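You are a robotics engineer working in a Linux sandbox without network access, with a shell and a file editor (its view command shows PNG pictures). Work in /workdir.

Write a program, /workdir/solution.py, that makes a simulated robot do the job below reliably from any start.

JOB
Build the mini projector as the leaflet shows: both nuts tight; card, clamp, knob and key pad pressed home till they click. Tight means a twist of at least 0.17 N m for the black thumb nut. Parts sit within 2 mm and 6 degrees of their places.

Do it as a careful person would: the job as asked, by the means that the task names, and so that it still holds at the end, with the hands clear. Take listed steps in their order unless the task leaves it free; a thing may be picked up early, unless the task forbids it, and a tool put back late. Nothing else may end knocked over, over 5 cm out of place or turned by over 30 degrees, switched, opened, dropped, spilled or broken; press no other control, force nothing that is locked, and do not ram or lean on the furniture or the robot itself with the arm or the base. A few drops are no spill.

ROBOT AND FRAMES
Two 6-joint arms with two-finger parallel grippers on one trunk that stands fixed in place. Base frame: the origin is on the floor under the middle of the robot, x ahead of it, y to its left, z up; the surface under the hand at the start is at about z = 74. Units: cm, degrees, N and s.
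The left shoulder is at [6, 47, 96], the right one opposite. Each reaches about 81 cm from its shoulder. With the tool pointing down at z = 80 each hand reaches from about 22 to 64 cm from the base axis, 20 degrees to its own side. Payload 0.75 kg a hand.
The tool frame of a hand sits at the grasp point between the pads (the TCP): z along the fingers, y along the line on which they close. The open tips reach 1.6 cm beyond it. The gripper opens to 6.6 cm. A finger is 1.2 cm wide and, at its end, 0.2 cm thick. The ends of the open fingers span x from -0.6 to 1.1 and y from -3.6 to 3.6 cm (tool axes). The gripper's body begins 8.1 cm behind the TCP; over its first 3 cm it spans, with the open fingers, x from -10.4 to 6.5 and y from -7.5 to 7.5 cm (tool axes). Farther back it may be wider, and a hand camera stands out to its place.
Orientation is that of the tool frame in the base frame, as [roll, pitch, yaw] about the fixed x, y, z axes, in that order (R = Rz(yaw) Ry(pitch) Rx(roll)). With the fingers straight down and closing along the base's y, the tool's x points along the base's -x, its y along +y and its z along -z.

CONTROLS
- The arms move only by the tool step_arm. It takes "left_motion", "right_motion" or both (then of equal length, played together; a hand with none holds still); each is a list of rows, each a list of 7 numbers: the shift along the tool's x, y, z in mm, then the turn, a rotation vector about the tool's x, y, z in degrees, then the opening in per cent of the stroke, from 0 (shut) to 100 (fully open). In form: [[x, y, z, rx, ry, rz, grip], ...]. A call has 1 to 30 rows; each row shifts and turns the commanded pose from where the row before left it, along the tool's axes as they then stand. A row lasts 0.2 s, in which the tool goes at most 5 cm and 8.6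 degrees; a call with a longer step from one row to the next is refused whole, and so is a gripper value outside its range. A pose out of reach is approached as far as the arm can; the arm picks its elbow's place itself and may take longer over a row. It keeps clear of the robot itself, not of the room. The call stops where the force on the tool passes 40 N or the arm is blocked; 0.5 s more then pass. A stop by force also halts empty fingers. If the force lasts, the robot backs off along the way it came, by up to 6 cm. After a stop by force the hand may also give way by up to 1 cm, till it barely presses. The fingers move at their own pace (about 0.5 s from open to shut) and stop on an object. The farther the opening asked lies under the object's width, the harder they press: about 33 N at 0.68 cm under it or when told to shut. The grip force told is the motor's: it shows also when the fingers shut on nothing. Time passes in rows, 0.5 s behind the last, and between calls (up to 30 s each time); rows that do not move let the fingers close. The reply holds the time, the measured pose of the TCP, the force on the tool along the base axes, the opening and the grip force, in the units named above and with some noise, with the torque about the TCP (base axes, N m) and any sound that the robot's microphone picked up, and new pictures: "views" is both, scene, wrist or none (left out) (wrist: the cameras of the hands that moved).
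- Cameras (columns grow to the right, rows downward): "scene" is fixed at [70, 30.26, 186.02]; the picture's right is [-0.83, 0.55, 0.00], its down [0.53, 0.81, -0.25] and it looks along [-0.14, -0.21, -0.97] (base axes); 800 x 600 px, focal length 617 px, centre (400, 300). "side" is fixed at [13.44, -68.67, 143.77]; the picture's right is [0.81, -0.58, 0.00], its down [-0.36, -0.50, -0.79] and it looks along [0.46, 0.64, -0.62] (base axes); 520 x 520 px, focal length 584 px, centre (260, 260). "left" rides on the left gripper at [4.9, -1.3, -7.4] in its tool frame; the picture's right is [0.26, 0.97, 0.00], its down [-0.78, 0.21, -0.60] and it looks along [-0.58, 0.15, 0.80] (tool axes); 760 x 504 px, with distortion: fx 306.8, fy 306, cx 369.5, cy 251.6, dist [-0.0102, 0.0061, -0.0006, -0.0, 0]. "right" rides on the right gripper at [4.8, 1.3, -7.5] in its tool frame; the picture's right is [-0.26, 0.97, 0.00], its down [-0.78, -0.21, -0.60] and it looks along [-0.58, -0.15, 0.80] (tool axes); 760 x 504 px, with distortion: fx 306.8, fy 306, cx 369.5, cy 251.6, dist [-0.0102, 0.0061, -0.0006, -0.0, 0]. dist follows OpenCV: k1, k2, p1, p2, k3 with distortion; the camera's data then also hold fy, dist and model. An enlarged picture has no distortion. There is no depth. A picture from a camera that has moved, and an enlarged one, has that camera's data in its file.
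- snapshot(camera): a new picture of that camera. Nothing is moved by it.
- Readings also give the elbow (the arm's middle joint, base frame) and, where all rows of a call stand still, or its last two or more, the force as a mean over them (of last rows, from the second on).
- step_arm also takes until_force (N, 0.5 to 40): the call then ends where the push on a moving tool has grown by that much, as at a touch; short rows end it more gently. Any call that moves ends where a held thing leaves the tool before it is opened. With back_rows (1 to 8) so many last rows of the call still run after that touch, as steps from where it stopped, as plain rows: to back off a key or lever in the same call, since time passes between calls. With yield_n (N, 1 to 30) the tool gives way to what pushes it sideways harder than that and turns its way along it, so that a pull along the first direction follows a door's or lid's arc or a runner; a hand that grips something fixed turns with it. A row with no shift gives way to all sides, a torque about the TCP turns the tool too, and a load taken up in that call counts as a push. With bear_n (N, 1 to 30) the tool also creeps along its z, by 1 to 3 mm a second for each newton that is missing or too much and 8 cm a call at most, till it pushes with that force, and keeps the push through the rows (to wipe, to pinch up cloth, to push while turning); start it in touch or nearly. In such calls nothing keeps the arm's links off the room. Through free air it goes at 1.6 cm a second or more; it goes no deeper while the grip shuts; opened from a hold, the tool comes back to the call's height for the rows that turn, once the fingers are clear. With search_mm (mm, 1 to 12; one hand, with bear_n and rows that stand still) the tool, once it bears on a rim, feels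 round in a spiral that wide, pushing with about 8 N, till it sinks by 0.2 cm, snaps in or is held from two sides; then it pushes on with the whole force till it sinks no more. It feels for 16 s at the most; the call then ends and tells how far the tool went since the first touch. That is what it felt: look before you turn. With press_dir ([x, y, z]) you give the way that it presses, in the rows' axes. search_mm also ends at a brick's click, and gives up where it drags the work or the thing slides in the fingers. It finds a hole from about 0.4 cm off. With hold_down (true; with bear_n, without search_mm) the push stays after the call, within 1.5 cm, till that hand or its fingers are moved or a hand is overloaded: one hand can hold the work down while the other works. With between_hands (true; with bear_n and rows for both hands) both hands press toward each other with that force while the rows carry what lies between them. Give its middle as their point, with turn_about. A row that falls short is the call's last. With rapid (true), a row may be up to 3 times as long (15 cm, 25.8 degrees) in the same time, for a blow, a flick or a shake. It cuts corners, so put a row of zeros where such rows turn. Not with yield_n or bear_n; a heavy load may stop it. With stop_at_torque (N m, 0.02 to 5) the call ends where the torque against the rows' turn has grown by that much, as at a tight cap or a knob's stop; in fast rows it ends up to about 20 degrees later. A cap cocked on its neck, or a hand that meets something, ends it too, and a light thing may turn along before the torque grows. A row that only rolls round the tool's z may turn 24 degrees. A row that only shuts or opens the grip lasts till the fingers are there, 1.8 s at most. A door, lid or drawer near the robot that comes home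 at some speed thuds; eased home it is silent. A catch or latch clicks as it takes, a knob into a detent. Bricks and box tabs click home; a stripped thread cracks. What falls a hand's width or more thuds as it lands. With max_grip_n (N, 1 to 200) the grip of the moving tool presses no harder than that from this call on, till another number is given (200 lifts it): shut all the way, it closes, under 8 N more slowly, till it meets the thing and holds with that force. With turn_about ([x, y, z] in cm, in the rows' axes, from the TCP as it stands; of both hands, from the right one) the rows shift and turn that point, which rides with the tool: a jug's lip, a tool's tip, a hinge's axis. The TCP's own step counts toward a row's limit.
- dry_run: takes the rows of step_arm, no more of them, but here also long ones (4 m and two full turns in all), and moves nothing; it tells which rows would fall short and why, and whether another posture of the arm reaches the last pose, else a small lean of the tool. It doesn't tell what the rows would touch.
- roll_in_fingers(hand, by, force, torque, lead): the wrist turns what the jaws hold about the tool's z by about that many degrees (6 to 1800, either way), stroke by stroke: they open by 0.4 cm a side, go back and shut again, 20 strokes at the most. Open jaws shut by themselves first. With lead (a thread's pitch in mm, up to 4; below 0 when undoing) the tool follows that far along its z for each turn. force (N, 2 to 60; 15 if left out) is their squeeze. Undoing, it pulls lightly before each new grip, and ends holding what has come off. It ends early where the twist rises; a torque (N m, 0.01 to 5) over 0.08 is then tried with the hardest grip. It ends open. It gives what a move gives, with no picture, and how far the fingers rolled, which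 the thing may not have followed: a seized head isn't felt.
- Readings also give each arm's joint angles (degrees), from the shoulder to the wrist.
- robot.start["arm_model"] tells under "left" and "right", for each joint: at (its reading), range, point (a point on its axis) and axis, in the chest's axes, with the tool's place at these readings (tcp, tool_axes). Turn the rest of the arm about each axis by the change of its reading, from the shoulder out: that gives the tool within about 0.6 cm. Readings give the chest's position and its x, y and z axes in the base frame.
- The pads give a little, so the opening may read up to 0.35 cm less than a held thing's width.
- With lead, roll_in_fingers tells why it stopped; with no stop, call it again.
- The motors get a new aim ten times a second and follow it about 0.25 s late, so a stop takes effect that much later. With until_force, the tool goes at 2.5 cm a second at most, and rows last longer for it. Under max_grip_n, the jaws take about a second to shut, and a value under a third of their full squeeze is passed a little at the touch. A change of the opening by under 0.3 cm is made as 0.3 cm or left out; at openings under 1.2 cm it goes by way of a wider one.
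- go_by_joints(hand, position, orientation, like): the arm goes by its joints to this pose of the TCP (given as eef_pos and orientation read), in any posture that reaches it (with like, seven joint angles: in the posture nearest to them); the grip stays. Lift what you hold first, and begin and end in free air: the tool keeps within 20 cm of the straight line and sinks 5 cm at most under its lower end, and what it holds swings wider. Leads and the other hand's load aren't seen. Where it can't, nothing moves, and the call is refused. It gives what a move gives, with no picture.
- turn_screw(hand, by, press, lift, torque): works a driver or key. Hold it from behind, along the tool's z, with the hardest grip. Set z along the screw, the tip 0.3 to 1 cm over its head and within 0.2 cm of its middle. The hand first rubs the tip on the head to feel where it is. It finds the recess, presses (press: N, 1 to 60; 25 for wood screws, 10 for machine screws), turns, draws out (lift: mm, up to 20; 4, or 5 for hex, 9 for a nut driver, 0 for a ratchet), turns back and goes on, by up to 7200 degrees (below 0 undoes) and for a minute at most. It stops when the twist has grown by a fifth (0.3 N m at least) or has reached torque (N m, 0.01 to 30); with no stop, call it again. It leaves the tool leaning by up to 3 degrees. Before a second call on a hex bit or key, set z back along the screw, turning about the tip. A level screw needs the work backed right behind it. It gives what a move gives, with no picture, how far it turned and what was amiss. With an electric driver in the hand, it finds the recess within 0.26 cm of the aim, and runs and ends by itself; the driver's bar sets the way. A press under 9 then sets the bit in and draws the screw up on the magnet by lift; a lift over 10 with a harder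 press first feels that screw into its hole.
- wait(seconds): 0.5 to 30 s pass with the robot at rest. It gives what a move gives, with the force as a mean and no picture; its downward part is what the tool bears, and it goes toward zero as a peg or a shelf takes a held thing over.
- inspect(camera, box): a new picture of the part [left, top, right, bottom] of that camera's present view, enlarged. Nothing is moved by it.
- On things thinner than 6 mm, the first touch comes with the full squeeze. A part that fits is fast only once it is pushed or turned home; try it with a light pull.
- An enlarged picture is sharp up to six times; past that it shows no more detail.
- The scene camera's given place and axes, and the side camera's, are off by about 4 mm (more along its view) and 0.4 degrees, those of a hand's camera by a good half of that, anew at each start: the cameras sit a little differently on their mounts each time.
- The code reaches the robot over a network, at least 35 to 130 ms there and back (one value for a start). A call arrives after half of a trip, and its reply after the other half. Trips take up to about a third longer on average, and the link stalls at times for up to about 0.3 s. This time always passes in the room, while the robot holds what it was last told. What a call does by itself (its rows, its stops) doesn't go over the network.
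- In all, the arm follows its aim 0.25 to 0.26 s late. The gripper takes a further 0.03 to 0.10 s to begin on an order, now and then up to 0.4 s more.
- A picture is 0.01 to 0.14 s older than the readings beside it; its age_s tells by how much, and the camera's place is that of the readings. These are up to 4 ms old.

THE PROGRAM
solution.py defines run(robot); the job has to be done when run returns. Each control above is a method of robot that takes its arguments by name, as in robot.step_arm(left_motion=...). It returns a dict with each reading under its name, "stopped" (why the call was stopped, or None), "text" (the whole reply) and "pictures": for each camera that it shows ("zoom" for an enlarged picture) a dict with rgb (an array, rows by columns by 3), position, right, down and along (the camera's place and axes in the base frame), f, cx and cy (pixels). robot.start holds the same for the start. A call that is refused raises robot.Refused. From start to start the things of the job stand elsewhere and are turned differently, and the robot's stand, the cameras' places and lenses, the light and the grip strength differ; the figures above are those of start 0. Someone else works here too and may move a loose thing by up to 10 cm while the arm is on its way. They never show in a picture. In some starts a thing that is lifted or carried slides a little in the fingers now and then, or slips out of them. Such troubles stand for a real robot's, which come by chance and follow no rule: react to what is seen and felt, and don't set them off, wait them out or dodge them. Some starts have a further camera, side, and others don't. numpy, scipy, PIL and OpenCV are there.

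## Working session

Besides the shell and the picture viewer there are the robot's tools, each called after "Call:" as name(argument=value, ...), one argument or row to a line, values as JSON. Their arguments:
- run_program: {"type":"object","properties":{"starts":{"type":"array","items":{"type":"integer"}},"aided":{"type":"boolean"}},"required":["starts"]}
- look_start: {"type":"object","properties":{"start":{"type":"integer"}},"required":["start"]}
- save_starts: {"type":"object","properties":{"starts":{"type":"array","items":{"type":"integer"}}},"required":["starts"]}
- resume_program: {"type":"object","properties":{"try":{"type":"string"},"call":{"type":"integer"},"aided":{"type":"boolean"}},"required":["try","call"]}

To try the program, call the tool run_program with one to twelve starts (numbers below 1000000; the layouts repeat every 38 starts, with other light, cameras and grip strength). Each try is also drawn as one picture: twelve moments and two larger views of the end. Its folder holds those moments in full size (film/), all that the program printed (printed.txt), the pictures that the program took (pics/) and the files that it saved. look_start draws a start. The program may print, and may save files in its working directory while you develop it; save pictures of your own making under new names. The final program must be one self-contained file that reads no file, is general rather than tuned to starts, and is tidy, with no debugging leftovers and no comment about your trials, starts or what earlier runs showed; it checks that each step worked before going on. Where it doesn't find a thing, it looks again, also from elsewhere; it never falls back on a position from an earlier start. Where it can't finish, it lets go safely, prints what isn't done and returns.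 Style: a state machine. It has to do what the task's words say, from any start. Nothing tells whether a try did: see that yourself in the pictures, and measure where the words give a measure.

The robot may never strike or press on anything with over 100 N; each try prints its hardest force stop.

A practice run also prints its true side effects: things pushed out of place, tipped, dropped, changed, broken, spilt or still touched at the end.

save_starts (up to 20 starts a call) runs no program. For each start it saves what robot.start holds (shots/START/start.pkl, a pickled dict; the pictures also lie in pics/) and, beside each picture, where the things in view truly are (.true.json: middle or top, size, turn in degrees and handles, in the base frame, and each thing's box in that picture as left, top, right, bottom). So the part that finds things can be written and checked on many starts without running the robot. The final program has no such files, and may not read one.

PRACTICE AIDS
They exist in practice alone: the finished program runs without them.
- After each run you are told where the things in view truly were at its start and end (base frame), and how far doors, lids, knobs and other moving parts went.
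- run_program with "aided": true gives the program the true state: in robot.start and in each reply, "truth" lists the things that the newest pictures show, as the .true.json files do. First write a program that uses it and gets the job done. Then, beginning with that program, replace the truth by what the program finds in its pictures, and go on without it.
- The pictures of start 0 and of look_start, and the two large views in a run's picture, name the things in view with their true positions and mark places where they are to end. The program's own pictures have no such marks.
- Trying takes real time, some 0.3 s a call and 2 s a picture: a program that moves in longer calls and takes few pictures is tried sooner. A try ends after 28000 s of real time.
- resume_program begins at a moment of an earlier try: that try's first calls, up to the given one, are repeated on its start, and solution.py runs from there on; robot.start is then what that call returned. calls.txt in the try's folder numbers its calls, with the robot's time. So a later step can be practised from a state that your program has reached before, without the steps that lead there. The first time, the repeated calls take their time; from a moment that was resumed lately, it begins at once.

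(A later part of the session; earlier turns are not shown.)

```bash
cd /workdir; cat src/70_plan.py; cat dev/notes.py dev/hooks.py
```

```text
# ---------------------------------------------------------------- choosing grips, hands and places

TRAVEL_HEIGHT = TABLE + 9.0
LEANS = (0, 12, 25, 37, 45, 52, 65, 78)
PINCH = np.array([TIP_MIDDLE, 0.0, TIP - 0.15])
HAND_CORNERS = np.array([(x, s * y, z) for s in (1, -1) for x, y, z in (
    (-0.143, 0, TIP), (0.855, 0, TIP), (-2.8, 3.3, -5), (2.9, 3.3, -4.6), (-2.2, 7.6, -7.6), (3, 7.6, -7.6), (7, 3.5, -6.6), (-10.4, 4, -8.1))])
GRIP = np.dtype([("pose", float, (4, 4)), ("axis", float, 3), ("width", float), ("span", float), ("cost", float)])
REGRASP = 2.0

Leg = collections.namedtuple("Leg", "hand grip spare goal final")


@functools.lru_cache(maxsize=None)
def grips_of(name, askew=False):
    """Tool poses in a kind's own frame. Askew grips meet its faces at an angle and only serve to fetch it."""
    kind, grips = KINDS[name], []
    closing, half = (turn(2, 90), np.eye(4), turn(0, 90)), (kind.shape.high - kind.shape.low) / 2
    point = PINCH * (0, 1, 1) if name == "nut" else PINCH
    spins = ROUND[:6] if kind.twins is ROUND else kind.twins[:2] if name == "lens" else [np.eye(4)]
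    slants = list(itertools.product((0, 2), (-45, -30, -15, 15, 30, 45))) if askew else [(0, 0)]
    for (axis, middle, width, cost), spin, (about, slant) in itertools.product(kind.pinches, spins, slants):
        face = np.abs(closing[axis][:3, 2 - about]) @ half
        span = width / math.cos(slant * DEG) + 1.2 * abs(math.tan(slant * DEG))
        if span < FULL_OPENING - 0.6 and width / 2 * abs(math.tan(slant * DEG)) < face:
            base = spin @ shift(*middle) @ closing[axis]
            grips += [(base @ turn(about, slant) @ turn(1, quarter + lean) @ flip @ shift(*-point), base[:3, 1], width, span,
                       cost + abs(slant) / 15) for quarter, lean, flip in itertools.product(range(0, 360, 90), LEANS, HALF_TURN)]
    return np.array(grips, GRIP).view(np.recarray)


def lift_for(shape, poses):
    """How far a thing has to be lifted to pass over all others."""
    return np.maximum(5.0, TRAVEL_HEIGHT - (poses[..., 2, :3] @ shape.vertices.T).min(-1) - poses[..., 2, 3])


def grip_costs(shape, poses, grips):
    """What it costs each hand to hold a thing at these poses with each grip, and to lift it from there."""
    upward = np.einsum("nk,gkj->ngj", poses[:, 2, :3], grips.pose[:, :3, 1:3])
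    n, g = np.nonzero((np.abs(upward[..., 0]) < 0.55) & (upward[..., 1] < -0.55))
    low = poses[n] @ grips.pose[g]
    x, z = (low[:, k, :3] @ HAND_CORNERS.T + low[:, k, 3:] for k in (0, 2))
    floor = np.where(x < PLATFORM.high[0] + 0.4, PLATFORM.high[2] + 0.4, TABLE + np.where(HAND_CORNERS[:, 1] == 0, 0.1, 0.6))
    clear = (z - (HAND_CORNERS[:, 1] == 0) * np.abs(low[:, 2, 1:2]) * (grips.span[g, None] / 2 + 0.6) > floor).all(1)
    n, g, low = n[clear], g[clear], low[clear]
    high = low.copy()
    high[:, 2, 3] += lift_for(shape, poses)[n]
    costs = np.full((2, len(poses), len(grips)), np.inf, np.float32)
    for h, hand in enumerate(HANDS):
        costs[h, n, g] = np.maximum(strain(hand, low), strain(hand, high)) + grips.cost[g] + 3 * np.abs(low[:, 2, 1])
    return costs


def seat_costs(step, poses, grips):
    """Grip costs at a seat: a nut is held straight, and what is pressed home nearly so."""
    upright = -poses[:, 2, :3] @ grips.pose[:, :3, 2].T
    penalty = {"screw": np.where(upright > 0.995, 0, np.inf), "click": 6 * (1 - upright)}.get(step.finish, 2 * (1 - upright))
    return grip_costs(KINDS[step.name].shape, poses, grips) + penalty.astype(np.float32)


def squared(local, grip, share=1.0):
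    """A thing's pose in the tool frame once the fingers have centred it and turned it by this share toward their faces."""
    middle, axis = apply(local @ grip.pose, PINCH), local[:3, :3] @ grip.axis
    swing = np.cross(axis, (0, np.sign(axis[1]), 0))
    swing = unit(swing) * math.asin(min(1.0, np.linalg.norm(swing))) * share
    return shift(*middle * (1, 0, 1)) @ from_twist(np.r_[0, 0, 0, swing]) @ shift(*-middle) @ local


class Planner:
    """Finds how to bring a thing to its goal, setting it down to take it anew where one grip will not do."""

    def __init__(self, world):
        self.world, self.shunned = world, []

    def stations(self, thing, rests, without=(), pitch=4.0, yaws=12):
        """Free poses on the table, and the room round each."""
        spots = np.array([shift(x, y) for x in np.arange(24, 60, pitch) for y in np.arange(-36, 46, pitch)])
        spots = spots[self.world.room(spots[:, :2, 3], thing, *without) > (6 if thing.kind.large else 3)]
        turns = np.array([turn(2, 360 * k / yaws) @ rest for rest in rests for k in range(yaws)])
        poses = (spots[:, None] @ turns).reshape(-1, 4, 4)
        counts = (9, 6, 1) if thing.kind.large else (2, 2, 2)
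        grid = np.array(list(itertools.product(*map(np.linspace, thing.shape.low, thing.shape.high, counts))))
        room = self.world.room(np.einsum("nij,kj->nki", poses[:, :2, :3], grid) + poses[:, None, :2, 3], thing, *without).min(1)
        return poses[room > 1.3], room[room > 1.3]

    def tightness(self, thing, pose, grip, spare):
        """The least gap between the hand and anything else on its way straight down to this grip."""
        shape, tool = jaws(round(grip.span + 0.1, 2), spare), pose @ grip.pose
        near = [(s, T) for s, T in self.world.obstacles(thing) if np.linalg.norm(apply(T, s.centre) - tool[:3, 3]) < s.radius + 22]
        least = 0.6
        if grip.span > grip.width and thing.kind.large:
            least = clearance(thing.shape, raised(tool @ squared(inv(grip.pose), grip), 0.5), near, least)
        for height in (0, 0.8, 1.6, 3, 5, 8):
            if least < 0 or clearance(shape, raised(tool, height), [(thing.shape, pose)], 0.1) < -0.02:
                return -1.0
            least = min(clearance(shape, raised(tool, height), near, least), clearance(PALM, raised(tool, height), near, least + 0.4) - 0.4)
        return least

    def check(self, thing, pose, grip, taking):
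        """The cost of the tight room for a grip at a pose, and how much wider than the thing the fingers may open."""
        options = []
        for spare, cost in ((min(1.6, FULL_OPENING - grip.span), 0), (0.7, 0.5)) if taking else ((0.4, 0),):
            least = self.tightness(thing, pose, grip, round(spare, 1))
            options.append((np.inf if least < 0.02 else cost + 2 * max(0, 1 - least / (0.5 if taking else 0.25)), spare))
            if options[-1][0] < 0.5:
                break
        return min(options)

    def search(self, thing, grips, goals, goal_costs, stations=np.zeros((0, 4, 4)), tolls=()):
        """The cheapest chain of at most three carries; grips are tested for room only once they are chosen."""
        nodes, ends, checked = np.concatenate([thing.pose[None], goals, stations]), 1 + len(goals), {}
        costs = np.concatenate([grip_costs(thing.shape, nodes[:1], grips), goal_costs, grip_costs(thing.shape, stations, grips)], 1)
        for shunned, hand, pose in self.shunned:
            costs[HANDS.index(hand)] += (shunned is thing) * (np.abs(grips.pose - pose)[:, :3, :3].max((1, 2)) < 0.25)
        usable = np.isfinite(costs).any((0, 1))
        costs, grips, tolls = costs[..., usable], grips[usable], np.r_[np.full(ends, np.inf), tolls].astype(np.float32)
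        centres, roles = nodes[:, :3, :3] @ thing.shape.centre + nodes[:, :3, 3], np.digitize(np.arange(len(nodes)), (1, ends))

        def test(n, g):
            result = self.check(thing, nodes[n], grips[g], not 0 < n < ends)
            twins = np.flatnonzero((np.abs(centres - centres[n]).max(1) < 0.01) & (roles == roles[n]))
            apart = np.abs(nodes[twins, None] @ grips.pose - nodes[n] @ grips.pose[g]).max((2, 3))
            for k, j in zip(*np.nonzero((apart < 0.01) & (grips.span == grips.span[g]))):
                if (twins[k], j) not in checked:
                    checked[twins[k], j] = result
                    costs[:, twins[k], j] += result[0]

        for _ in range(120 if len(grips) else 0):
            value = np.r_[np.inf, np.zeros(len(goals)), np.full(len(stations), np.inf)].astype(np.float32)
            onward, route, node = [costs + value[:, None]], [], 0
            for _ in range(2 if len(stations) else 0):
                value = np.minimum(value, (costs + onward[-1].min(1)[:, None]).min((0, 2)) + tolls)
                onward.append(costs + value[:, None])
            while onward and not 0 < node < ends:
                table = onward.pop()
                rest = table.min(1)
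                while True:
                    totals = costs[:, node] + rest
                    h, g = np.unravel_index(totals.argmin(), totals.shape)
                    if node or (0, g) in checked or np.isinf(totals[h, g]):
                        break
                    test(0, g)
                route.append((h, g, node, table[h, :, g].argmin(), totals[h, g]))
                node = route[-1][3]
            if np.isinf(route[0][4]):
                break
            fresh = {(n, g) for _, g, a, b, _ in route for n in (a, b)} - set(checked)
            if not fresh:
                return route[0][4], [Leg(HANDS[h], grips[g], checked[a, g][1], nodes[b], b < ends) for h, g, a, b, _ in route]
            for n, g in fresh:
                test(n, g)
        return np.inf, []

    def fetch(self, thing, goals, worth, final):
        """One carry with an askew grip to the best of these poses on the table."""
        grips = grips_of(thing.name, True)
        start = grip_costs(thing.shape, thing.pose[None], grips).min((0, 1))
        grips = grips[np.argsort(start)[:min(150, np.isfinite(start).sum())]]
        cost, legs = self.search(thing, grips, goals, grip_costs(thing.shape, goals, grips) + worth[:, None].astype(np.float32))
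        return cost + REGRASP, [leg._replace(final=final) for leg in legs]

    def set_down(self, thing, rests, pitch):
        stations, room = self.stations(thing, rests, pitch=pitch)
        wobbly = np.where(stations[:, 2, 2] > 0.9, 0.5 * (thing.shape.high[:2].min() < 0.7), 0.2)
        return stations, REGRASP + wobbly + np.maximum(0, 1 - room / 4)

    def lying(self, thing):
        """The rest in which a thing lies now."""
        return min(thing.kind.rests, key=lambda rest: min(np.linalg.norm(rest[2, :3] - (thing.pose @ T)[2, :3]) for T in thing.kind.twins))

    def to_seat(self, thing, step, host):
        """The cost and legs of a plan for a step, trying the more roundabout ways only if need be."""
        grips, rests, lying = grips_of(thing.name), thing.kind.rests, self.lying(thing)
        goals = host.pose @ step.seat @ np.array(thing.kind.twins)
        goal_costs = seat_costs(step, goals, grips)
        plans = [self.search(thing, grips, goals, goal_costs)]
        if plans[0][0] > 1.5 * REGRASP:
            plans.append(self.search(thing, grips, goals, goal_costs, *self.set_down(thing, rests[:1] + [lying] * (lying is not rests[0]), 4.0)))
        if min(cost for cost, _ in plans) > 5 * REGRASP:
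            stations, tolls = self.set_down(thing, [lying], 4.0)
            costs = grip_costs(thing.shape, stations, grips)
            onward = np.minimum((costs + goal_costs.min(1)[:, None]).min((0, 2)), costs.min((0, 2)) + 3 * REGRASP)
            plans.append(self.fetch(thing, stations, tolls + onward, False))
        if min(cost for cost, _ in plans) > 1e3:
            plans.append(self.search(thing, grips, goals, goal_costs, *self.set_down(thing, rests, 6.0)))
        return min(plans, key=lambda plan: plan[0])

    def to_table(self, thing, goals, worth):
        """A plan that ends at the best of these poses on the table."""
        grips = grips_of(thing.name)
        plan = self.search(thing, grips, goals, grip_costs(thing.shape, goals, grips) + worth[:, None].astype(np.float32))
        if plan[0] > worth.min(initial=0) + 3 * REGRASP:
            plan = min(plan, self.fetch(thing, goals, worth, True), key=lambda plan: plan[0])
        return plan

    def aside(self, thing):
        """A plan that takes a part off the place kept for the chassis, to where it is easily taken again."""
        stations, tolls = self.set_down(thing, [self.lying(thing)], 4.0)
        costs = grip_costs(thing.shape, stations, grips_of(thing.name))
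        return self.to_table(thing, stations, tolls + costs.min((0, 2)) + np.linalg.norm(stations[:, :2, 3] - thing.centre[:2], axis=1) / 50)

    def bench_costs(self, poses):
        """How awkward the leaflet's steps would be with the chassis at each of these poses."""
        seats, total = {"chassis": np.eye(4)}, np.maximum(0, 34 - poses[:, 0, 3]) / 6
        for step in LEAFLET_STEPS:
            seats[step.name] = seats[step.host] @ step.seat
            thing, grips = self.world.named(step.name), grips_of(step.name)
            fetch = np.array([np.linalg.norm(thing.centre[:2] - SHOULDER[hand][:2]) for hand in HANDS]) * thing.known
            fetch = (np.maximum(fetch - 55, 0) / 8) ** 2
            grips = grips[(grips.cost < 0.2) & (grips.pose[:, 2, 2] < -0.7)][:28]
            at_seat = seat_costs(step, poses @ seats[step.name], grips).min(2)
            total = total + np.minimum((at_seat + np.minimum(fetch - fetch.min(), REGRASP * (4 if thing.kind.large else 1))[:, None]).min(0), 30)
        return total

    def in_the_way(self, poses):
        """The loose small parts, and for each chassis pose whether they lie on its place."""
        loose = [t for t in self.world.things if t.known and t.kind.pinches and not t.kind.large and not t.parent]
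        hits = np.zeros((len(loose), len(poses)), bool)
        for k, thing in enumerate(loose):
            points = apply(thing.pose, thing.shape.vertices)
            points = points[ConvexHull(points[:, :2]).vertices]
            local = np.einsum("nki,nij->nkj", points - poses[:, None, :3, 3], poses[:, :3, :2])
            hits[k] = (np.abs(local) < KINDS["chassis"].shape.high[:2] + 1.3).all(2).any(1)
        return loose, hits

    def shut_in(self, thing, bench):
        """Whether a loose part could hardly be taken with the finished projector standing at the bench."""
        grips = grips_of(thing.name)
        costs = grip_costs(thing.shape, thing.pose[None], grips).min((0, 1))
        easy = [g for g in np.argsort(costs)[:12] if costs[g] < costs.min() + 1.5]
        projector = [(KINDS["cover"].shape, bench @ shift(z=RIM))]
        return bool(easy) and all(min(clearance(shape, thing.pose @ grips.pose[g], projector) for shape in (
            PALM, jaws(round(grips.span[g] + 0.1, 2), 0.7))) < 0.6 for g in easy)

    def bench(self, chassis):
        """Where the empty chassis should stand for the hands to reach all its seats."""
        poses, room = self.stations(chassis, chassis.kind.rests, self.in_the_way(chassis.pose[None])[0], 2.0, 24)
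        grips = grips_of("chassis")
        grips = grips[grips.pose[:, 2, 2] < -0.7]
        start = np.minimum(grip_costs(chassis.shape, chassis.pose[None], grips), 9)
        worth = REGRASP * self.in_the_way(poses)[1].sum(0) + 2 * np.maximum(0, 1 - room / 3)
        worth += (grip_costs(chassis.shape, poses, grips) + start).min((0, 2))
        rough = worth + np.linalg.norm(poses[:, :2, 3] - (36, 6), axis=1) / 2
        best = np.argsort(rough)[:600]
        worth = worth[best] + self.bench_costs(poses[best])
        now = self.bench_costs(chassis.pose[None])[0]
        note("bench", now, worth.min(initial=np.inf))
        return poses[best[worth.argmin()]] if worth.min(initial=np.inf) + REGRASP < now else chassis.pose


import pickle, io, os, time as _t, traceback
_N = [0]; _J = [None]; _SERVO = []; _T0 = _t.process_time(); _LOG = []; _VIEWS = []; _CALLS = [0]; _TRUTH = [[]]
_TN = dict(chassis='chassis', lamp='lamp', funnel='funnel', fan='fan', board='board', speaker='speaker', lens='projector lens', cover='cover', card='card', clamp='clamp', nut='nut', mirror='mirror', knob='knob', keypad='key')
_TN.update({'white plate': 'grooved', 'orange plate': 'orange', 'blue plate': 'blue'})
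import builtins as _b
_OUT = open('log.txt', 'w')
def print(*a, flush=False): _b.print(*a, file=_OUT, flush=True)
def _f(v, n=2): return '[' + ' '.join('%.*f' % (n, x) for x in np.ravel(v)) + ']'
def _opt(name, default=None): return globals().get('DEV_' + name, default)
class _Proxy:
    def __init__(s, robot, start=None): s._r = robot; s.start = start or robot.start; s.Refused = robot.Refused
    def __getattr__(s, name):
        f = getattr(s._r, name)
        def call(**k):
            r = f(**k); _CALLS[0] += 1
            if 'truth' in r and r.get('pictures'): _TRUTH[0] = r['truth']
            if name not in ('inspect', 'snapshot'):
                _LOG.append((_CALLS[0], name, k, {a: b for a, b in r.items() if a not in ('pictures', 'truth')}))
                extra = [l for l in r['text'].split('\n') if not l.startswith(('left_', 'right_', 'clock', 'chest', 'left joints', 'right joints', 'stops so far'))]
                if extra and name != 'go_by_joints': print('   TEXT c%d' % _CALLS[0], ' | '.join(extra)[:500])
            return r
        return call
def _true(t):
    c = [np.array(x['centre']) for x in _TRUTH[0] if _TN.get(t.name, '#') in x['name']]
    return min(c, key=lambda p: np.linalg.norm(p - t.centre)) if c else None
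def _ref(s):
    for n, k in KINDS.items():
        if k.shape is s: return n
    for n in ('PALM', 'PLATFORM', 'UPPER_LINK', 'FORE_LINK'):
        if globals()[n] is s: return n
    return ('jaws', round(2 * np.abs(s.solids[0].points[:, 1]).min(), 2))
def _shot(tag, view, shape, pose):
    _N[0] += 1
    im = (255 * (view.rgb / 255.) ** 0.7).astype(np.uint8); w = _J[0].world
    others = [(s, T) for s, T in w.occluders(view) if s is not shape or gap(T, pose)[0] > 1.5]
    for u in Outline(view, shape, pose, others, 900).uv: cv2.circle(im, (int(round(u[0])), int(round(u[1]))), 1, (255, 0, 0) if 'card' not in tag else (0, 255, 255), -1)
    cv2.putText(im, '%d %s' % (_N[0], tag), (5, 22), 0, 0.8, (255, 255, 0), 2)
    cv2.imwrite('o%03d.jpg' % _N[0], im[..., ::-1]); return _N[0]
class _P(pickle.Pickler):
    def persistent_id(s, o):
        if isinstance(o, _Proxy): return ('robot',)
        if isinstance(o, type) and globals().get(o.__name__) is o: return ('g', o.__name__)
        if isinstance(o, Kind): return ('k', [n for n, k in KINDS.items() if k is o][0])
        if isinstance(o, Shape) and _ref(o) in KINDS: return ('s', _ref(o))
        if isinstance(o, Step): return ('t', [i for i, x in enumerate(LEAFLET_STEPS) if x is o][0])
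def _load(path, proxy):
    class U(pickle.Unpickler):
        def persistent_load(s, p): return {'robot': lambda: proxy, 'g': lambda: globals()[p[1]], 'k': lambda: KINDS[p[1]], 's': lambda: KINDS[p[1]].shape, 't': lambda: LEAFLET_STEPS[p[1]]}[p[0]]()
    return U(open(path, 'rb')).load()
def _flush():
    pickle.dump(_LOG, open('log.pkl', 'wb')); pickle.dump(_VIEWS, open('views.pkl', 'wb'))
def note(kind, *a):
    if kind != 'servo' and _SERVO: print('   servo', ' '.join(_SERVO)); _SERVO.clear()
    if kind == 'state':
        job = _J[0] = a[0]
        print('%s t=%.0f cpu=%.0f c%d' % (a[1].upper(), max(x.reply['clock'] for x in job.arms.values()), _t.process_time() - _T0, _CALLS[0]), flush=True)
        if a[1] == 'choose' and _opt('SAVE'):
            st = job.robot.start; st = dict(st, pictures={k: dict(v, rgb=np.broadcast_to(np.uint8(0), v['rgb'].shape)) for k, v in st['pictures'].items()})
            for v in st['pictures'].values(): v['shape'] = v.pop('rgb').shape
            for x in job.arms.values(): x.reply = {k: v for k, v in x.reply.items() if k != 'pictures'}
            _P(open('s%d.pkl' % _CALLS[0], 'wb')).dump((job, st, _CALLS[0]))
        if job.troubles > _opt('TROUBLES', 99) or (job.steps and job.steps[0].name == _opt('UNTIL')): raise SystemExit
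    elif kind == 'measure':
        t, v, F = a; d = offset(t.shape, t.pose, F.pose); w = _J[0].world; tr = _true(t)
        n = _shot('%s %.2f' % (t.name, F.merit), v, t.shape, F.pose)
        print('   see #%d %s %.2f d=%s %s' % (n, t.name, F.merit, _f(d[:3] * 10, 1), _f(d[3:] / DEG, 1)), '' if tr is None else 'err ' + _f(10 * (apply(F.pose, t.shape.centre) - tr), 0))
        if _opt('VIEWS'):
            same = [x for x in _VIEWS if x['id'] == id(v) and x['call'] == _CALLS[0]]
            _VIEWS.append(dict(n=n, id=id(v), call=_CALLS[0], jpg=same[0]['jpg'] if same else cv2.imencode('.jpg', v.rgb, [1, 96, cv2.IMWRITE_JPEG_SAMPLING_FACTOR, 0x111111])[1], f=v.f, centre=v.centre, camera=v.pose, name=t.name, pose=t.pose,
                           parent=type(t.parent).__name__, doubt=w.doubt(v.camera, t, t.shape), fit=F.pose, merit=F.merit, truth=_TRUTH[0], others=[(_ref(s), T) for s, T in w.occluders(v, t)], riders=[(x.name, inv(t.pose) @ x.pose) for x in w.riders(t)]))
    elif kind == 'fingers': print('   fingers %.2f' % a[2].merit, _f(to_twist(inv(a[0].pose) @ a[2].pose)[:3]))
    elif kind == 'enter': print('   enter %s %.2f' % (a[0], a[3]), _f(a[2].pose[:2, 3], 1), round(heading(a[2].pose)))
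    elif kind == 'bench': print('   bench %.1f -> %.1f' % a)
    elif kind == 'servo': _SERVO.append(_f(a[1] * 10, 1))
    elif kind == 'plan':
        print('   plan', a[0].thing.name, ' + '.join('%s w%.1f%s lean%.0f->(%.0f,%.0f)%.0f' % (l.hand, l.grip.width, '~' if l.grip.span > l.grip.width else '', math.acos(min(1, -(a[0].thing.pose @ l.grip.pose)[2, 2])) / DEG, *l.goal[:2, 3], math.acos(min(1, -(l.goal @ l.grip.pose)[2, 2])) / DEG) for l in a[1]))
    elif kind == 'grip': print('   grip %.2f of %.2f f=%s' % (a[0].arm.opening, a[0].leg.grip.width, a[0].arm.reply[a[0].arm.hand + '_gripper_force']))
    elif kind == 'descend': print('   DOWN h %.2f of %.2f xy%s F%s %s' % (a[1], a[2], _f(a[3][:2] * 10, 1), _f(a[0].arm.force, 0), 'RIM' if a[1] > a[2] - 0.25 else ''))
    elif kind == 'stroke': x = a[0].arm; print('   stroke %.2f twist %.2f z %.2f q6 %.0f open %.2f f %s F%s' % (a[1], x.twist, x.pose[2, 3], x.joints.read[5], x.opening, x.reply[x.hand + '_gripper_force'], _f(x.force, 0)), (a[2] or '')[:60])
    elif kind == 'press': print('   press %d h %.2f F%s %s' % (a[1], a[2], _f(a[0].arm.force, 0), 'CLICK' if 'snap' in a[0].arm.heard else ''))
    elif kind == 'verify': print('   VERIFY %s %s %s' % (a[0].thing.name, _f(a[1][:3] * 10, 1), _f(a[1][3:] / DEG, 1)))
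    elif kind != 'guess': print('   ' + kind, *[_f(x) if isinstance(x, np.ndarray) else '%.2f' % x if isinstance(x, float) else x for x in a])
def run(robot):
    proxy = _Proxy(robot)
    try:
        if _opt('RESUME'):
            job, proxy.start, _CALLS[0] = _load('/workdir/runs/' + _opt('RESUME'), proxy)
            for v in proxy.start['pictures'].values(): v['rgb'] = np.zeros(v['shape'], np.uint8)
            job.survey = lambda: (job.__dict__.pop('survey'), job.choose)[1]; job.survey.__name__ = 'resumed'
        else: job = Job(proxy)
        if _opt('ONLY'): job.steps = [s for s in job.steps if s.name in _opt('ONLY')]
        if _opt('HOOK'): _opt('HOOK')(job)
        job.run()
    except SystemExit: print('dev stop')
    except Exception: print(traceback.format_exc()[-900:])
    finally: _flush()
def lenient(job):
    real = Job.verify
    def verify(self):
        try: return real(self)
        except Trouble as t:
            print('LENIENT', t); th = self.thing; th.known = True
            seat = min((self.host.pose @ self.step.seat @ twin for twin in th.kind.twins), key=lambda T: gap(T, th.pose)[1])
            th.attach(self.host, seat, spread(0.025, 0.01, 0.2, 0.3)); th.seated = True; self.steps.pop(0)
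            return self.choose
    Job.verify = verify
```

```bash
cd /workdir; cat src/80_job.py
```

```text
# ---------------------------------------------------------------- the job, as a state machine

IN_HAND = np.diag(np.square([0.12, 0.04, 0.12, 1.2 * DEG, 2.5 * DEG, 1.2 * DEG]))
SET_FREE = spread(0.12, 0.12, 2, 2)
NARROW, WIDE = ((0.05, 0.5), (0.5, 6)), ((0.15, 1.5), (0.9, 12))
MOST_TROUBLES = 40


class Job:
    """Each state is a method that returns the next one."""

    def __init__(self, robot):
        self.robot, self.world = robot, World(robot)
        self.planner, self.arms = Planner(self.world), self.world.arms
        self.chassis, self.bench = self.world.named("chassis"), None
        self.steps, self.troubles, self.cleared = list(LEAFLET_STEPS), 0, []
        self.arm = self.thing = self.leg = self.step = self.host = None

    def run(self):
        state = self.survey
        while state:
            note("state", self, state.__name__)
            try:
                state = state()
            except (Trouble, self.robot.Refused) as trouble:
                print("%s: %s" % (state.__name__, trouble))
                self.troubles += 1
                state = self.recover if self.troubles < MOST_TROUBLES else None
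        for step in self.steps:
            print("not done:", step.name)

    # -- moving about

    def carried(self, arm):
        return [thing for thing in self.world.things if thing.known and thing.parent is arm.tool]

    def travel(self, arm, pose):
        """Goes by the joints between two high poses, drawing the hand in and up as far as it takes to pass everything."""
        start, end = inverse(arm.hand, arm.pose), inverse(arm.hand, pose)
        if np.isnan([start, end]).any():
            raise Trouble("a pose is out of reach")
        load = self.carried(arm)
        parts = [(shape, inv(arm.pose) @ T) for shape, T in arm.hand_items()] + [(thing.shape, thing.local) for thing in load]
        obstacles, tucked = self.world.obstacles(*load), np.array([0, -5, 92, 0, 93, 0])

        def pose_at(t, tuck):
            q = start + t * (end - start)
            return forward(arm.hand, q + tuck * math.sin(math.pi * t) ** 0.7 * (tucked - q) * (0, 1, 1, 1, 1, 0))

        best = (-np.inf, 0)
        for tuck in (0, 0.15, 0.35, 0.65, 1):
            poses = [pose_at(t, tuck) for t in np.linspace(0, 1, 21)]
            distance, angle = np.sum([gap(*pair) for pair in zip(poses, poses[1:])], axis=0)
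            tests = np.linspace(0, 1, 3 + int(distance / 2 + angle / 20))[1:-1]
            room = min(clearance(shape, pose_at(t, tuck) @ T, obstacles, 0.8) for t in tests for shape, T in parts)
            best = max(best, (room, -tuck, max(distance / 3.5, angle / 7)))
            if room >= 0.8 or distance < 3:
                break
        count = 1 + int(1.3 * best[2])
        eased = np.linspace(0, 1, count + 1)[1:]
        arm.glide([pose_at(min(1.0, 0.35 * t + 0.65 * t * t * (3 - 2 * t)), -best[1]) for t in eased] + [pose])

    def headroom(self, arm):
        """How far the hand, with what it holds, has to rise before it can travel."""
        return TRAVEL_HEIGHT - min([apply(arm.pose, HAND_CORNERS)[:, 2].min()] + [
            apply(thing.pose, thing.shape.vertices)[:, 2].min() for thing in self.carried(arm)])

    def rise(self, arm):
        if self.headroom(arm) > 0.5:
            arm.glide(line(arm.pose, raised(arm.pose, self.headroom(arm))))

    def park(self, arm):
        if not arm.parked:
            pose = tool_down(14, -72 * MIRROR[arm.hand], 106, -70 * MIRROR[arm.hand])
            if arm.aim is None:
                arm.jump(pose)
            else:
                self.rise(arm)
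                self.travel(arm, pose)
            arm.parked = True

    def take_over(self, hand):
        """Makes this hand the working one; the other gets out of its way."""
        for arm in self.arms.values():
            if arm.hand != hand:
                self.park(arm)
        self.arm = self.arms[hand]
        self.rise(self.arm)

    def viewpoint(self, arm, point, distance, swing=0.0):
        """A pose from which the hand's camera sees a place, turned by swing from facing away from the shoulder; or None."""
        bearing = math.atan2(*(point - SHOULDER[arm.hand])[1::-1]) / DEG
        for lean in (0, 15, 30):
            pose = turn(2, bearing) @ turn(1, -lean) @ turn(2, swing) @ turn(1, 180)
            sight = pose[:3, :3] @ unit([-0.3, 0, 1])
            pose[:3, 3] = point - distance * sight - pose[:3, :3] @ arm.mount[:3, 3]
            if strain(arm.hand, pose) < 2.5 and clearance(PALM, pose, self.world.obstacles(), 2.5) > 2:
                return pose
        return None

    def look(self, eye, thing, slacks=WIDE, radius=0.0):
        """Measures a thing, after the thing it sits in. Returns the picture if it showed the thing."""
        view = self.world.view(eye, thing.centre, max(radius, thing.shape.radius + 2))
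        if isinstance(thing.parent, Thing):
            self.world.measure(view, thing.parent, slacks)
        return view if self.world.measure(view, thing, slacks) else None

    # -- finding things

    def calibrate(self):
        """A hand looks at a large thing from several sides, which shows the errors of its joints and camera."""
        arm = self.arm
        large = [t for t in self.world.things if t.known and t.name in ("chassis", "cover", "rack")]
        arm.grip, arm.calibrated = FULL_OPENING, True
        target = min(large, key=lambda t: np.linalg.norm(t.centre - SHOULDER[arm.hand]) - 15 * (t is self.chassis), default=None)
        for swing, distance in ((-70, 27), (0, 29), (70, 24)) if target else ():
            pose = self.viewpoint(arm, target.centre, distance, swing)
            if pose is not None:
                self.travel(arm, pose)
                view = self.world.view(arm.hand)
                self.world.measure_fingers(view, arm)
                for thing in sorted(large, key=lambda t: t is not target):
                    if view.inside(view.project(thing.centre), 40) and np.linalg.norm(thing.centre - target.centre) < 30:
                        self.world.measure(view, thing, WIDE, 0.35)
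        return self.choose

    def survey(self):
        """Both arms stand aside and the scene camera looks the table over."""
        for arm in self.arms.values():
            self.park(arm)
        self.world.discover("scene")
        if self.needed():
            self.world.discover("scene", tumbled=True)
        return self.sweep if self.needed() else self.choose

    def needed(self):
        return [thing for thing in self.world.missing() if thing.kind.pinches]

    def sweep(self):
        """The hands look for what the scene camera could not see."""
        for x, y in ((24, 14), (24, -14), (25, 42), (25, -38), (45, 25), (45, -25), (62, 18), (62, -18), (60, 50), (58, -42)):
            self.take_over("left" if y > 0 else "right")
            if not self.arm.calibrated:
                self.calibrate()
            pose = self.viewpoint(self.arm, np.array([x + 4, y, TABLE]), 32, math.copysign(min(70, 4 * (55 - abs(y))), y) * (x < 30))
            if pose is not None:
                self.arm.grip = FULL_OPENING
                self.travel(self.arm, pose)
                self.world.discover(self.arm.hand, tumbled=self.troubles > 0)
            if not self.needed():
                return self.choose
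        raise Trouble("cannot find the " + ", ".join(thing.name for thing in self.needed()))

    # -- deciding

    def choose(self):
        """Picks the next errand: clearing the bench, setting the chassis there, or the leaflet's next step."""
        if not self.steps:
            return self.finish
        if self.needed():
            return self.survey
        self.step = self.host = None
        if self.bench is None:
            self.bench = self.planner.bench(self.chassis)
        legs = self.prepare() if len(self.steps) == len(LEAFLET_STEPS) else None
        if not legs:
            self.step = self.steps[0]
            self.host = self.world.named(self.step.host)
            (_, legs), self.thing = min(((self.planner.to_seat(thing, self.step, self.host), thing) for thing in self.world.things
                                         if thing.name == self.step.name and not thing.seated), key=lambda plan: plan[0][0])
        if not legs:
            raise Trouble("no way to take the " + self.thing.name)
        self.leg = legs[0]
        note("plan", self, legs)
        self.take_over(self.leg.hand)
        return self.approach if self.arm.calibrated else self.calibrate

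    def prepare(self):
        """The legs of the next carry that sets up the work place, if there is one."""
        loose, hits = self.planner.in_the_way(self.bench[None])
        moving = gap(self.chassis.pose, self.bench)[0] > 3 or gap(self.chassis.pose, self.bench)[1] > 12
        self.world.reserved = [(Shape([box(13, 10, (0, 7), GREY, True)], 5), self.bench)]
        try:
            for self.thing, hit in zip(loose, hits[:, 0]):
                if self.cleared.count(self.thing) < 2 and (hit and moving or self.planner.shut_in(self.thing, self.bench)):
                    legs = self.planner.aside(self.thing)[1]
                    if legs:
                        return legs
        finally:
            self.world.reserved = []
        self.thing = self.chassis
        if moving and not hits.any() and self.cleared.count(self.chassis) < 2:
            return self.planner.to_table(self.chassis, self.bench[None], np.zeros(1))[1]
        return None

    # -- taking

    def approach(self):
        """Goes to where the camera sees the part from close by, and checks that the plan still holds."""
        arm, thing, grip = self.arm, self.thing, self.leg.grip
        arm.grip = min(FULL_OPENING, grip.span + 0.1 + self.leg.spare)
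        pose = thing.pose @ grip.pose @ shift(z=-7.5)
        pose = raised(pose, max(0.0, TRAVEL_HEIGHT - apply(pose, HAND_CORNERS)[:, 2].min()))
        if strain(arm.hand, pose) > 20 or clearance(PALM, pose, self.world.obstacles()) < 0.8:
            pose = raised(thing.pose @ grip.pose, lift_for(thing.shape, thing.pose))
        self.travel(arm, pose)
        before = thing.pose
        view = self.look(arm.hand, thing)
        if not view:
            self.world.forget(thing.parent if isinstance(thing.parent, Thing) and thing.parent.kind.sites else thing)
            self.world.discover(arm.hand)
            raise Trouble("the %s is not where it was" % thing.name)
        distance, angle = gap(before, thing.pose)
        flipped = not thing.parent and thing.kind.twins[-1][0, 0] > -0.5 and thing.kind.twins is not ROUND and self.world.turned_round(view, thing)
        return self.choose if flipped or distance > 2 or angle > 10 else self.grasp

    def grasp(self):
        """Looks once more from just above the part, sinks round it and shuts the fingers."""
        arm, thing, grip = self.arm, self.thing, self.leg.grip
        pose = thing.pose @ grip.pose
        clear = apply(thing.pose, thing.shape.vertices)[:, 2].max() - apply(pose, PINCH)[2]
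        above = raised(pose, max(clear + 2 * RUN_IN, min(lift_for(thing.shape, thing.pose), arm.pose[2, 3] - pose[2, 3])))
        arm.line_up(raised(pose, clear), line(arm.pose, above) * (gap(arm.pose, above)[0] > 1.5) + line(above, raised(pose, clear + 2 * RUN_IN)))
        if not self.look(arm.hand, thing, NARROW) or gap(pose, thing.pose @ grip.pose)[0] > 0.6:
            self.rise(arm)
            raise Trouble("the %s has moved" % thing.name)
        pose = thing.pose @ grip.pose
        arm.creep(raised(pose, clear), 0.4, 0.5)
        arm.creep(raised(pose, clear), -clear, 0.3, until_force=15)
        if arm.miss(pose)[2] < -0.12:
            arm.creep(raised(pose, clear), -clear + 0.7 * max(arm.miss(pose)[2], -0.3))
        if np.linalg.norm(arm.miss(pose)) > 0.45:
            raise Trouble("the fingers do not get down to the " + thing.name)
        arm.set_grip(grip.width - 0.9, max_grip_n=200)
        note("grip", self)
        if not max(grip.width - 0.45, 0.15) < arm.opening < grip.span + 0.25:
            raise Trouble("the fingers did not close on the " + thing.name)
        turned = np.clip((grip.span - arm.opening - 0.1) / (grip.span - grip.width), 0, 1) if grip.span > grip.width else 1.0
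        thing.attach(arm.tool, arm.pose @ squared(inv(arm.pose) @ thing.pose, grip, turned), IN_HAND * (9 if grip.span > grip.width else 1))
        return self.lift

    def lift(self):
        arm, thing = self.arm, self.thing
        overhang = PLATFORM.high[0] + 1 - apply(thing.pose, thing.shape.vertices)[:, 0].min()
        first = shift(max(0.0, overhang), 0, 1.8) @ arm.pose
        arm.glide(line(arm.pose, first, 0.8) + line(first, raised(first, max(0.0, self.headroom(arm) - 1.8))))
        if self.leg.grip.span > self.leg.grip.width or thing.kind.large:
            self.check_hold(self.world.view(arm.hand, thing.centre, thing.shape.radius + 2))
        return self.carry

    def check_hold(self, view):
        if self.arm.opening < max(self.leg.grip.width - 0.55, 0.12):
            raise Trouble("the %s has left the fingers" % self.thing.name)
        if not self.world.measure(view, self.thing, NARROW + ((0.7, 20),), 0.2):
            raise Trouble("the %s does not show in the fingers" % self.thing.name)

    # -- placing

    def goal(self):
        """The tool pose that would put the held part in its place."""
        goal = self.leg.goal
        if self.seating:
            goal = min((self.host.pose @ self.step.seat @ twin for twin in self.thing.kind.twins), key=lambda T: gap(T, goal)[1])
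        return goal @ inv(self.thing.local)

    @property
    def seating(self):
        return self.step is not None and self.leg.final

    def sight(self, host_in_view=True):
        """One picture for both the held part and the place it goes to."""
        arm, thing = self.arm, self.thing
        view = self.world.view(arm.hand, thing.centre, 12 if thing.kind.large else 6.5)
        self.check_hold(view)
        if self.seating and host_in_view:
            for host in [self.chassis] + [self.host] * (self.host is not self.chassis):
                seen = self.world.measure(view, host, NARROW if host is self.chassis else NARROW[:1])
            if not seen:
                raise Trouble("the %s is not where it was" % self.host.name)

    def carry(self):
        arm, thing = self.arm, self.thing
        pose = raised(self.goal(), lift_for(thing.shape, self.leg.goal))
        beside = [shift(*side * pose[:2, 1]) @ pose for side in (13, -13)] if self.seating and thing.kind.large else [pose]
        self.travel(arm, min(beside, key=lambda T: strain(arm.hand, T) + gap(T, arm.pose)[0] / 30))
        self.sight()
        if len(beside) > 1:
            arm.glide(line(arm.pose, raised(self.goal(), lift_for(thing.shape, self.leg.goal))))
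        return self.insert if self.seating else self.set_down

    def height(self):
        """How far the held part's foot is above its place."""
        return -self.arm.miss(self.goal(), self.thing.local[:3, 3])[2]

    def way_down(self, gate):
        """Poses that bring the held part squarely over a gate and down toward it."""
        arm = self.arm
        above = raised(gate, max(arm.pose[2, 3] - gate[2, 3], 2 * RUN_IN))
        return line(arm.pose, above) + line(above, raised(gate, 2 * RUN_IN))

    def set_down(self):
        arm, goal = self.arm, self.goal()
        arm.line_up(goal, self.way_down(goal), 0.0)
        arm.creep(goal, 0.3, 0.5)
        arm.creep(goal, -0.3)
        return self.release

    def insert(self):
        """Lowers the part into its seat; where it stands on a rim, lifts it, looks again and tries a little to one side."""
        arm, depth, large = self.arm, self.step.depth, self.thing.kind.large
        arm.heard, mouth = "", 5.6 if large else depth
        for attempt in range(8):
            aside = shift(*(0.13 * np.array([math.cos(2.4 * attempt), math.sin(2.4 * attempt)]) * (attempt > 1)))
            gate = raised(aside @ self.goal(), depth if attempt else mouth)
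            arm.line_up(gate, self.way_down(gate), 0.5 if large else 1.0)
            self.sight(not large)
            gate = raised(aside @ self.goal(), depth if attempt else mouth)
            over = depth + self.goal()[2, 3] - gate[2, 3]
            for height, gain in ((over + 2.2, 0.5), (over + 1.2, 0.4), (over + 0.75, 0.5), (over + 0.35, 0.4), (over - 0.5, 0.0)):
                if height < arm.height - 0.3:
                    arm.creep(gate, height, gain)
            note("descend", self, self.height(), depth, arm.miss(self.goal(), self.thing.local[:3, 3]))
            if self.step.finish == "screw":
                return self.screw
            if self.height() < depth - 0.25 or "snap" in arm.heard:
                arm.creep(gate, over - depth - 0.25)
                return self.press if self.step.finish or self.height() > 0.12 else self.release
        raise Trouble("the %s does not enter its seat" % self.thing.name)

    def press(self):
        """Pushes the part home through the grip, harder and harder until it clicks or is down."""
        arm = self.arm
        pose = raised(arm.pose, -max(0.0, min(self.height(), 0.25)))
        for force in (10, 15, 20) if self.step.finish else (6, 11):
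            note("press", self, force, self.height())
            if "snap" in arm.heard or (not self.step.finish and self.height() < 0.1):
                break
            arm.send([arm.leaning(pose, force)] * 2)
        note("press", self, 0, self.height())
        arm.send([arm.leaning(arm.pose, 0)])
        return self.release

    def screw(self):
        """Runs the nut down stroke by stroke with a light grip, then tightens it with a hard one."""
        arm, stud = self.arm, self.host.pose @ self.step.seat
        low = shift(*stud[:2, 3] - arm.pose[:2, 3], stud[2, 3] + TIP + 0.3 - arm.pose[2, 3]) @ arm.pose
        pose = arm.pose
        for stroke in range(14):
            sweep = min(300.0, 150 - MIRROR[arm.hand] * arm.joints.read[5])
            rows = arm.rows_to([arm.leaning(pose, 3)]) + arm.roll_rows(sweep, 24) if sweep > 30 else []
            stopped = rows and arm.play(rows, stop_at_torque=0.08)
            note("stroke", self, sweep, stopped)
            if stopped:
                break
            arm.grip = self.leg.grip.width + 0.8
            back = -150 - MIRROR[arm.hand] * arm.joints.read[5]
            arm.play(arm.rows_to([arm.aim] * 2) + arm.roll_rows(back, 24))
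            pose = low @ turn(2, heading(inv(low) @ arm.pose))
            arm.glide([pose] * 2)
            note("servo", arm, arm.miss(pose))
            arm.set_grip(0, max_grip_n=12)
        arm.set_grip(0, max_grip_n=200)
        for torque in (0.15, 0.2, 0.25):
            stopped = arm.play(arm.roll_rows(40, 2), stop_at_torque=torque)
            note("stroke", self, torque, stopped)
        return self.release

    def release(self):
        arm, thing = self.arm, self.thing
        if self.seating:
            thing.attach(self.host, self.leg.goal if self.step.finish == "screw" else thing.pose, SET_FREE)
            self.chassis.loosen(spread(0.05, 0.003, 0.02, 0.3))
        else:
            self.world.lay(thing, thing.pose)
            thing.fade(0.0, spread(0.4, 0.02, 0.1, 3))
            self.cleared.append(thing)
        arm.set_grip(self.leg.grip.span + (0.5 if self.seating else 1.0))
        arm.glide(line(arm.pose, raised(arm.pose, max(5.0, self.headroom(arm))), 1.5))
        if self.seating and self.step.finish == "click" and "snap" not in arm.heard:
            return self.push_home
        return self.verify if self.seating else self.choose

    def push_home(self):
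        """Presses on the part's top with the shut fingertips until it clicks."""
        arm, thing = self.arm, self.thing
        self.look(arm.hand, thing, NARROW, 6.5)
        top = apply(thing.pose, (0, 0, thing.shape.high[2]))
        bearing = math.atan2(*(top - SHOULDER[arm.hand])[1::-1]) / DEG
        pose = min((shift(*top) @ turn(2, bearing) @ turn(1, -lean) @ turn(2, heading(thing.pose) + quarter - bearing) @ turn(1, 180)
                    @ shift(-TIP_MIDDLE, 0, -TIP) for lean in (0, 10, 20) for quarter in (0, 180)), key=lambda T: strain(arm.hand, T))
        arm.grip = 0.0
        self.travel(arm, raised(pose, 5))
        arm.line_up(pose, self.way_down(pose))
        arm.creep(pose, 0.4, 0.5)
        arm.creep(pose, -0.2)
        for force in (14, 20, 25, 29, 33):
            stopped = arm.play(arm.rows_to([arm.leaning(pose, force)] * 2))
            note("press", self, force, -arm.miss(pose)[2])
            if stopped or "snap" in arm.heard:
                break
        arm.send([arm.leaning(arm.pose, 0)])
        arm.grip = 3.0
        arm.glide(line(arm.pose, raised(pose, 5), 1.5))
        return self.verify

    def verify(self):
        """Looks whether the part sits in its place."""
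        thing = self.thing
        if not self.look(self.arm.hand, thing, NARROW + ((0.7, 20),), 6.5):
            self.world.forget(thing)
            raise Trouble("the %s does not show in its seat" % thing.name)
        seat = min((self.host.pose @ self.step.seat @ twin for twin in thing.kind.twins), key=lambda T: gap(T, thing.pose)[1])
        error = offset(thing.shape, seat, thing.pose)
        note("verify", self, error)
        if np.linalg.norm(error[:3]) > 0.25 or np.linalg.norm(error[3:5]) > 5 * DEG:
            raise Trouble("the %s does not sit right" % thing.name)
        thing.attach(self.host, seat, spread(0.025, 0.01, 0.2, 0.3))
        thing.seated = True
        self.steps.pop(0)
        return self.choose

    def recover(self):
        """Lets go of what cannot be placed and gets the hand clear."""
        arm = self.arm
        if arm:
            self.planner.shunned += [(self.thing, arm.hand, self.leg.grip.pose)] if self.leg else []
            for thing in self.carried(arm):
                self.world.forget(thing)
                thing.attach(None, thing.pose, TUMBLED)
            arm.set_grip(arm.opening + 0.8)
            self.rise(arm)
        return self.choose

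    def finish(self):
        for arm in self.arms.values():
            self.park(arm)
        print("the projector is built")


def run(robot):
    Job(robot).run()
```

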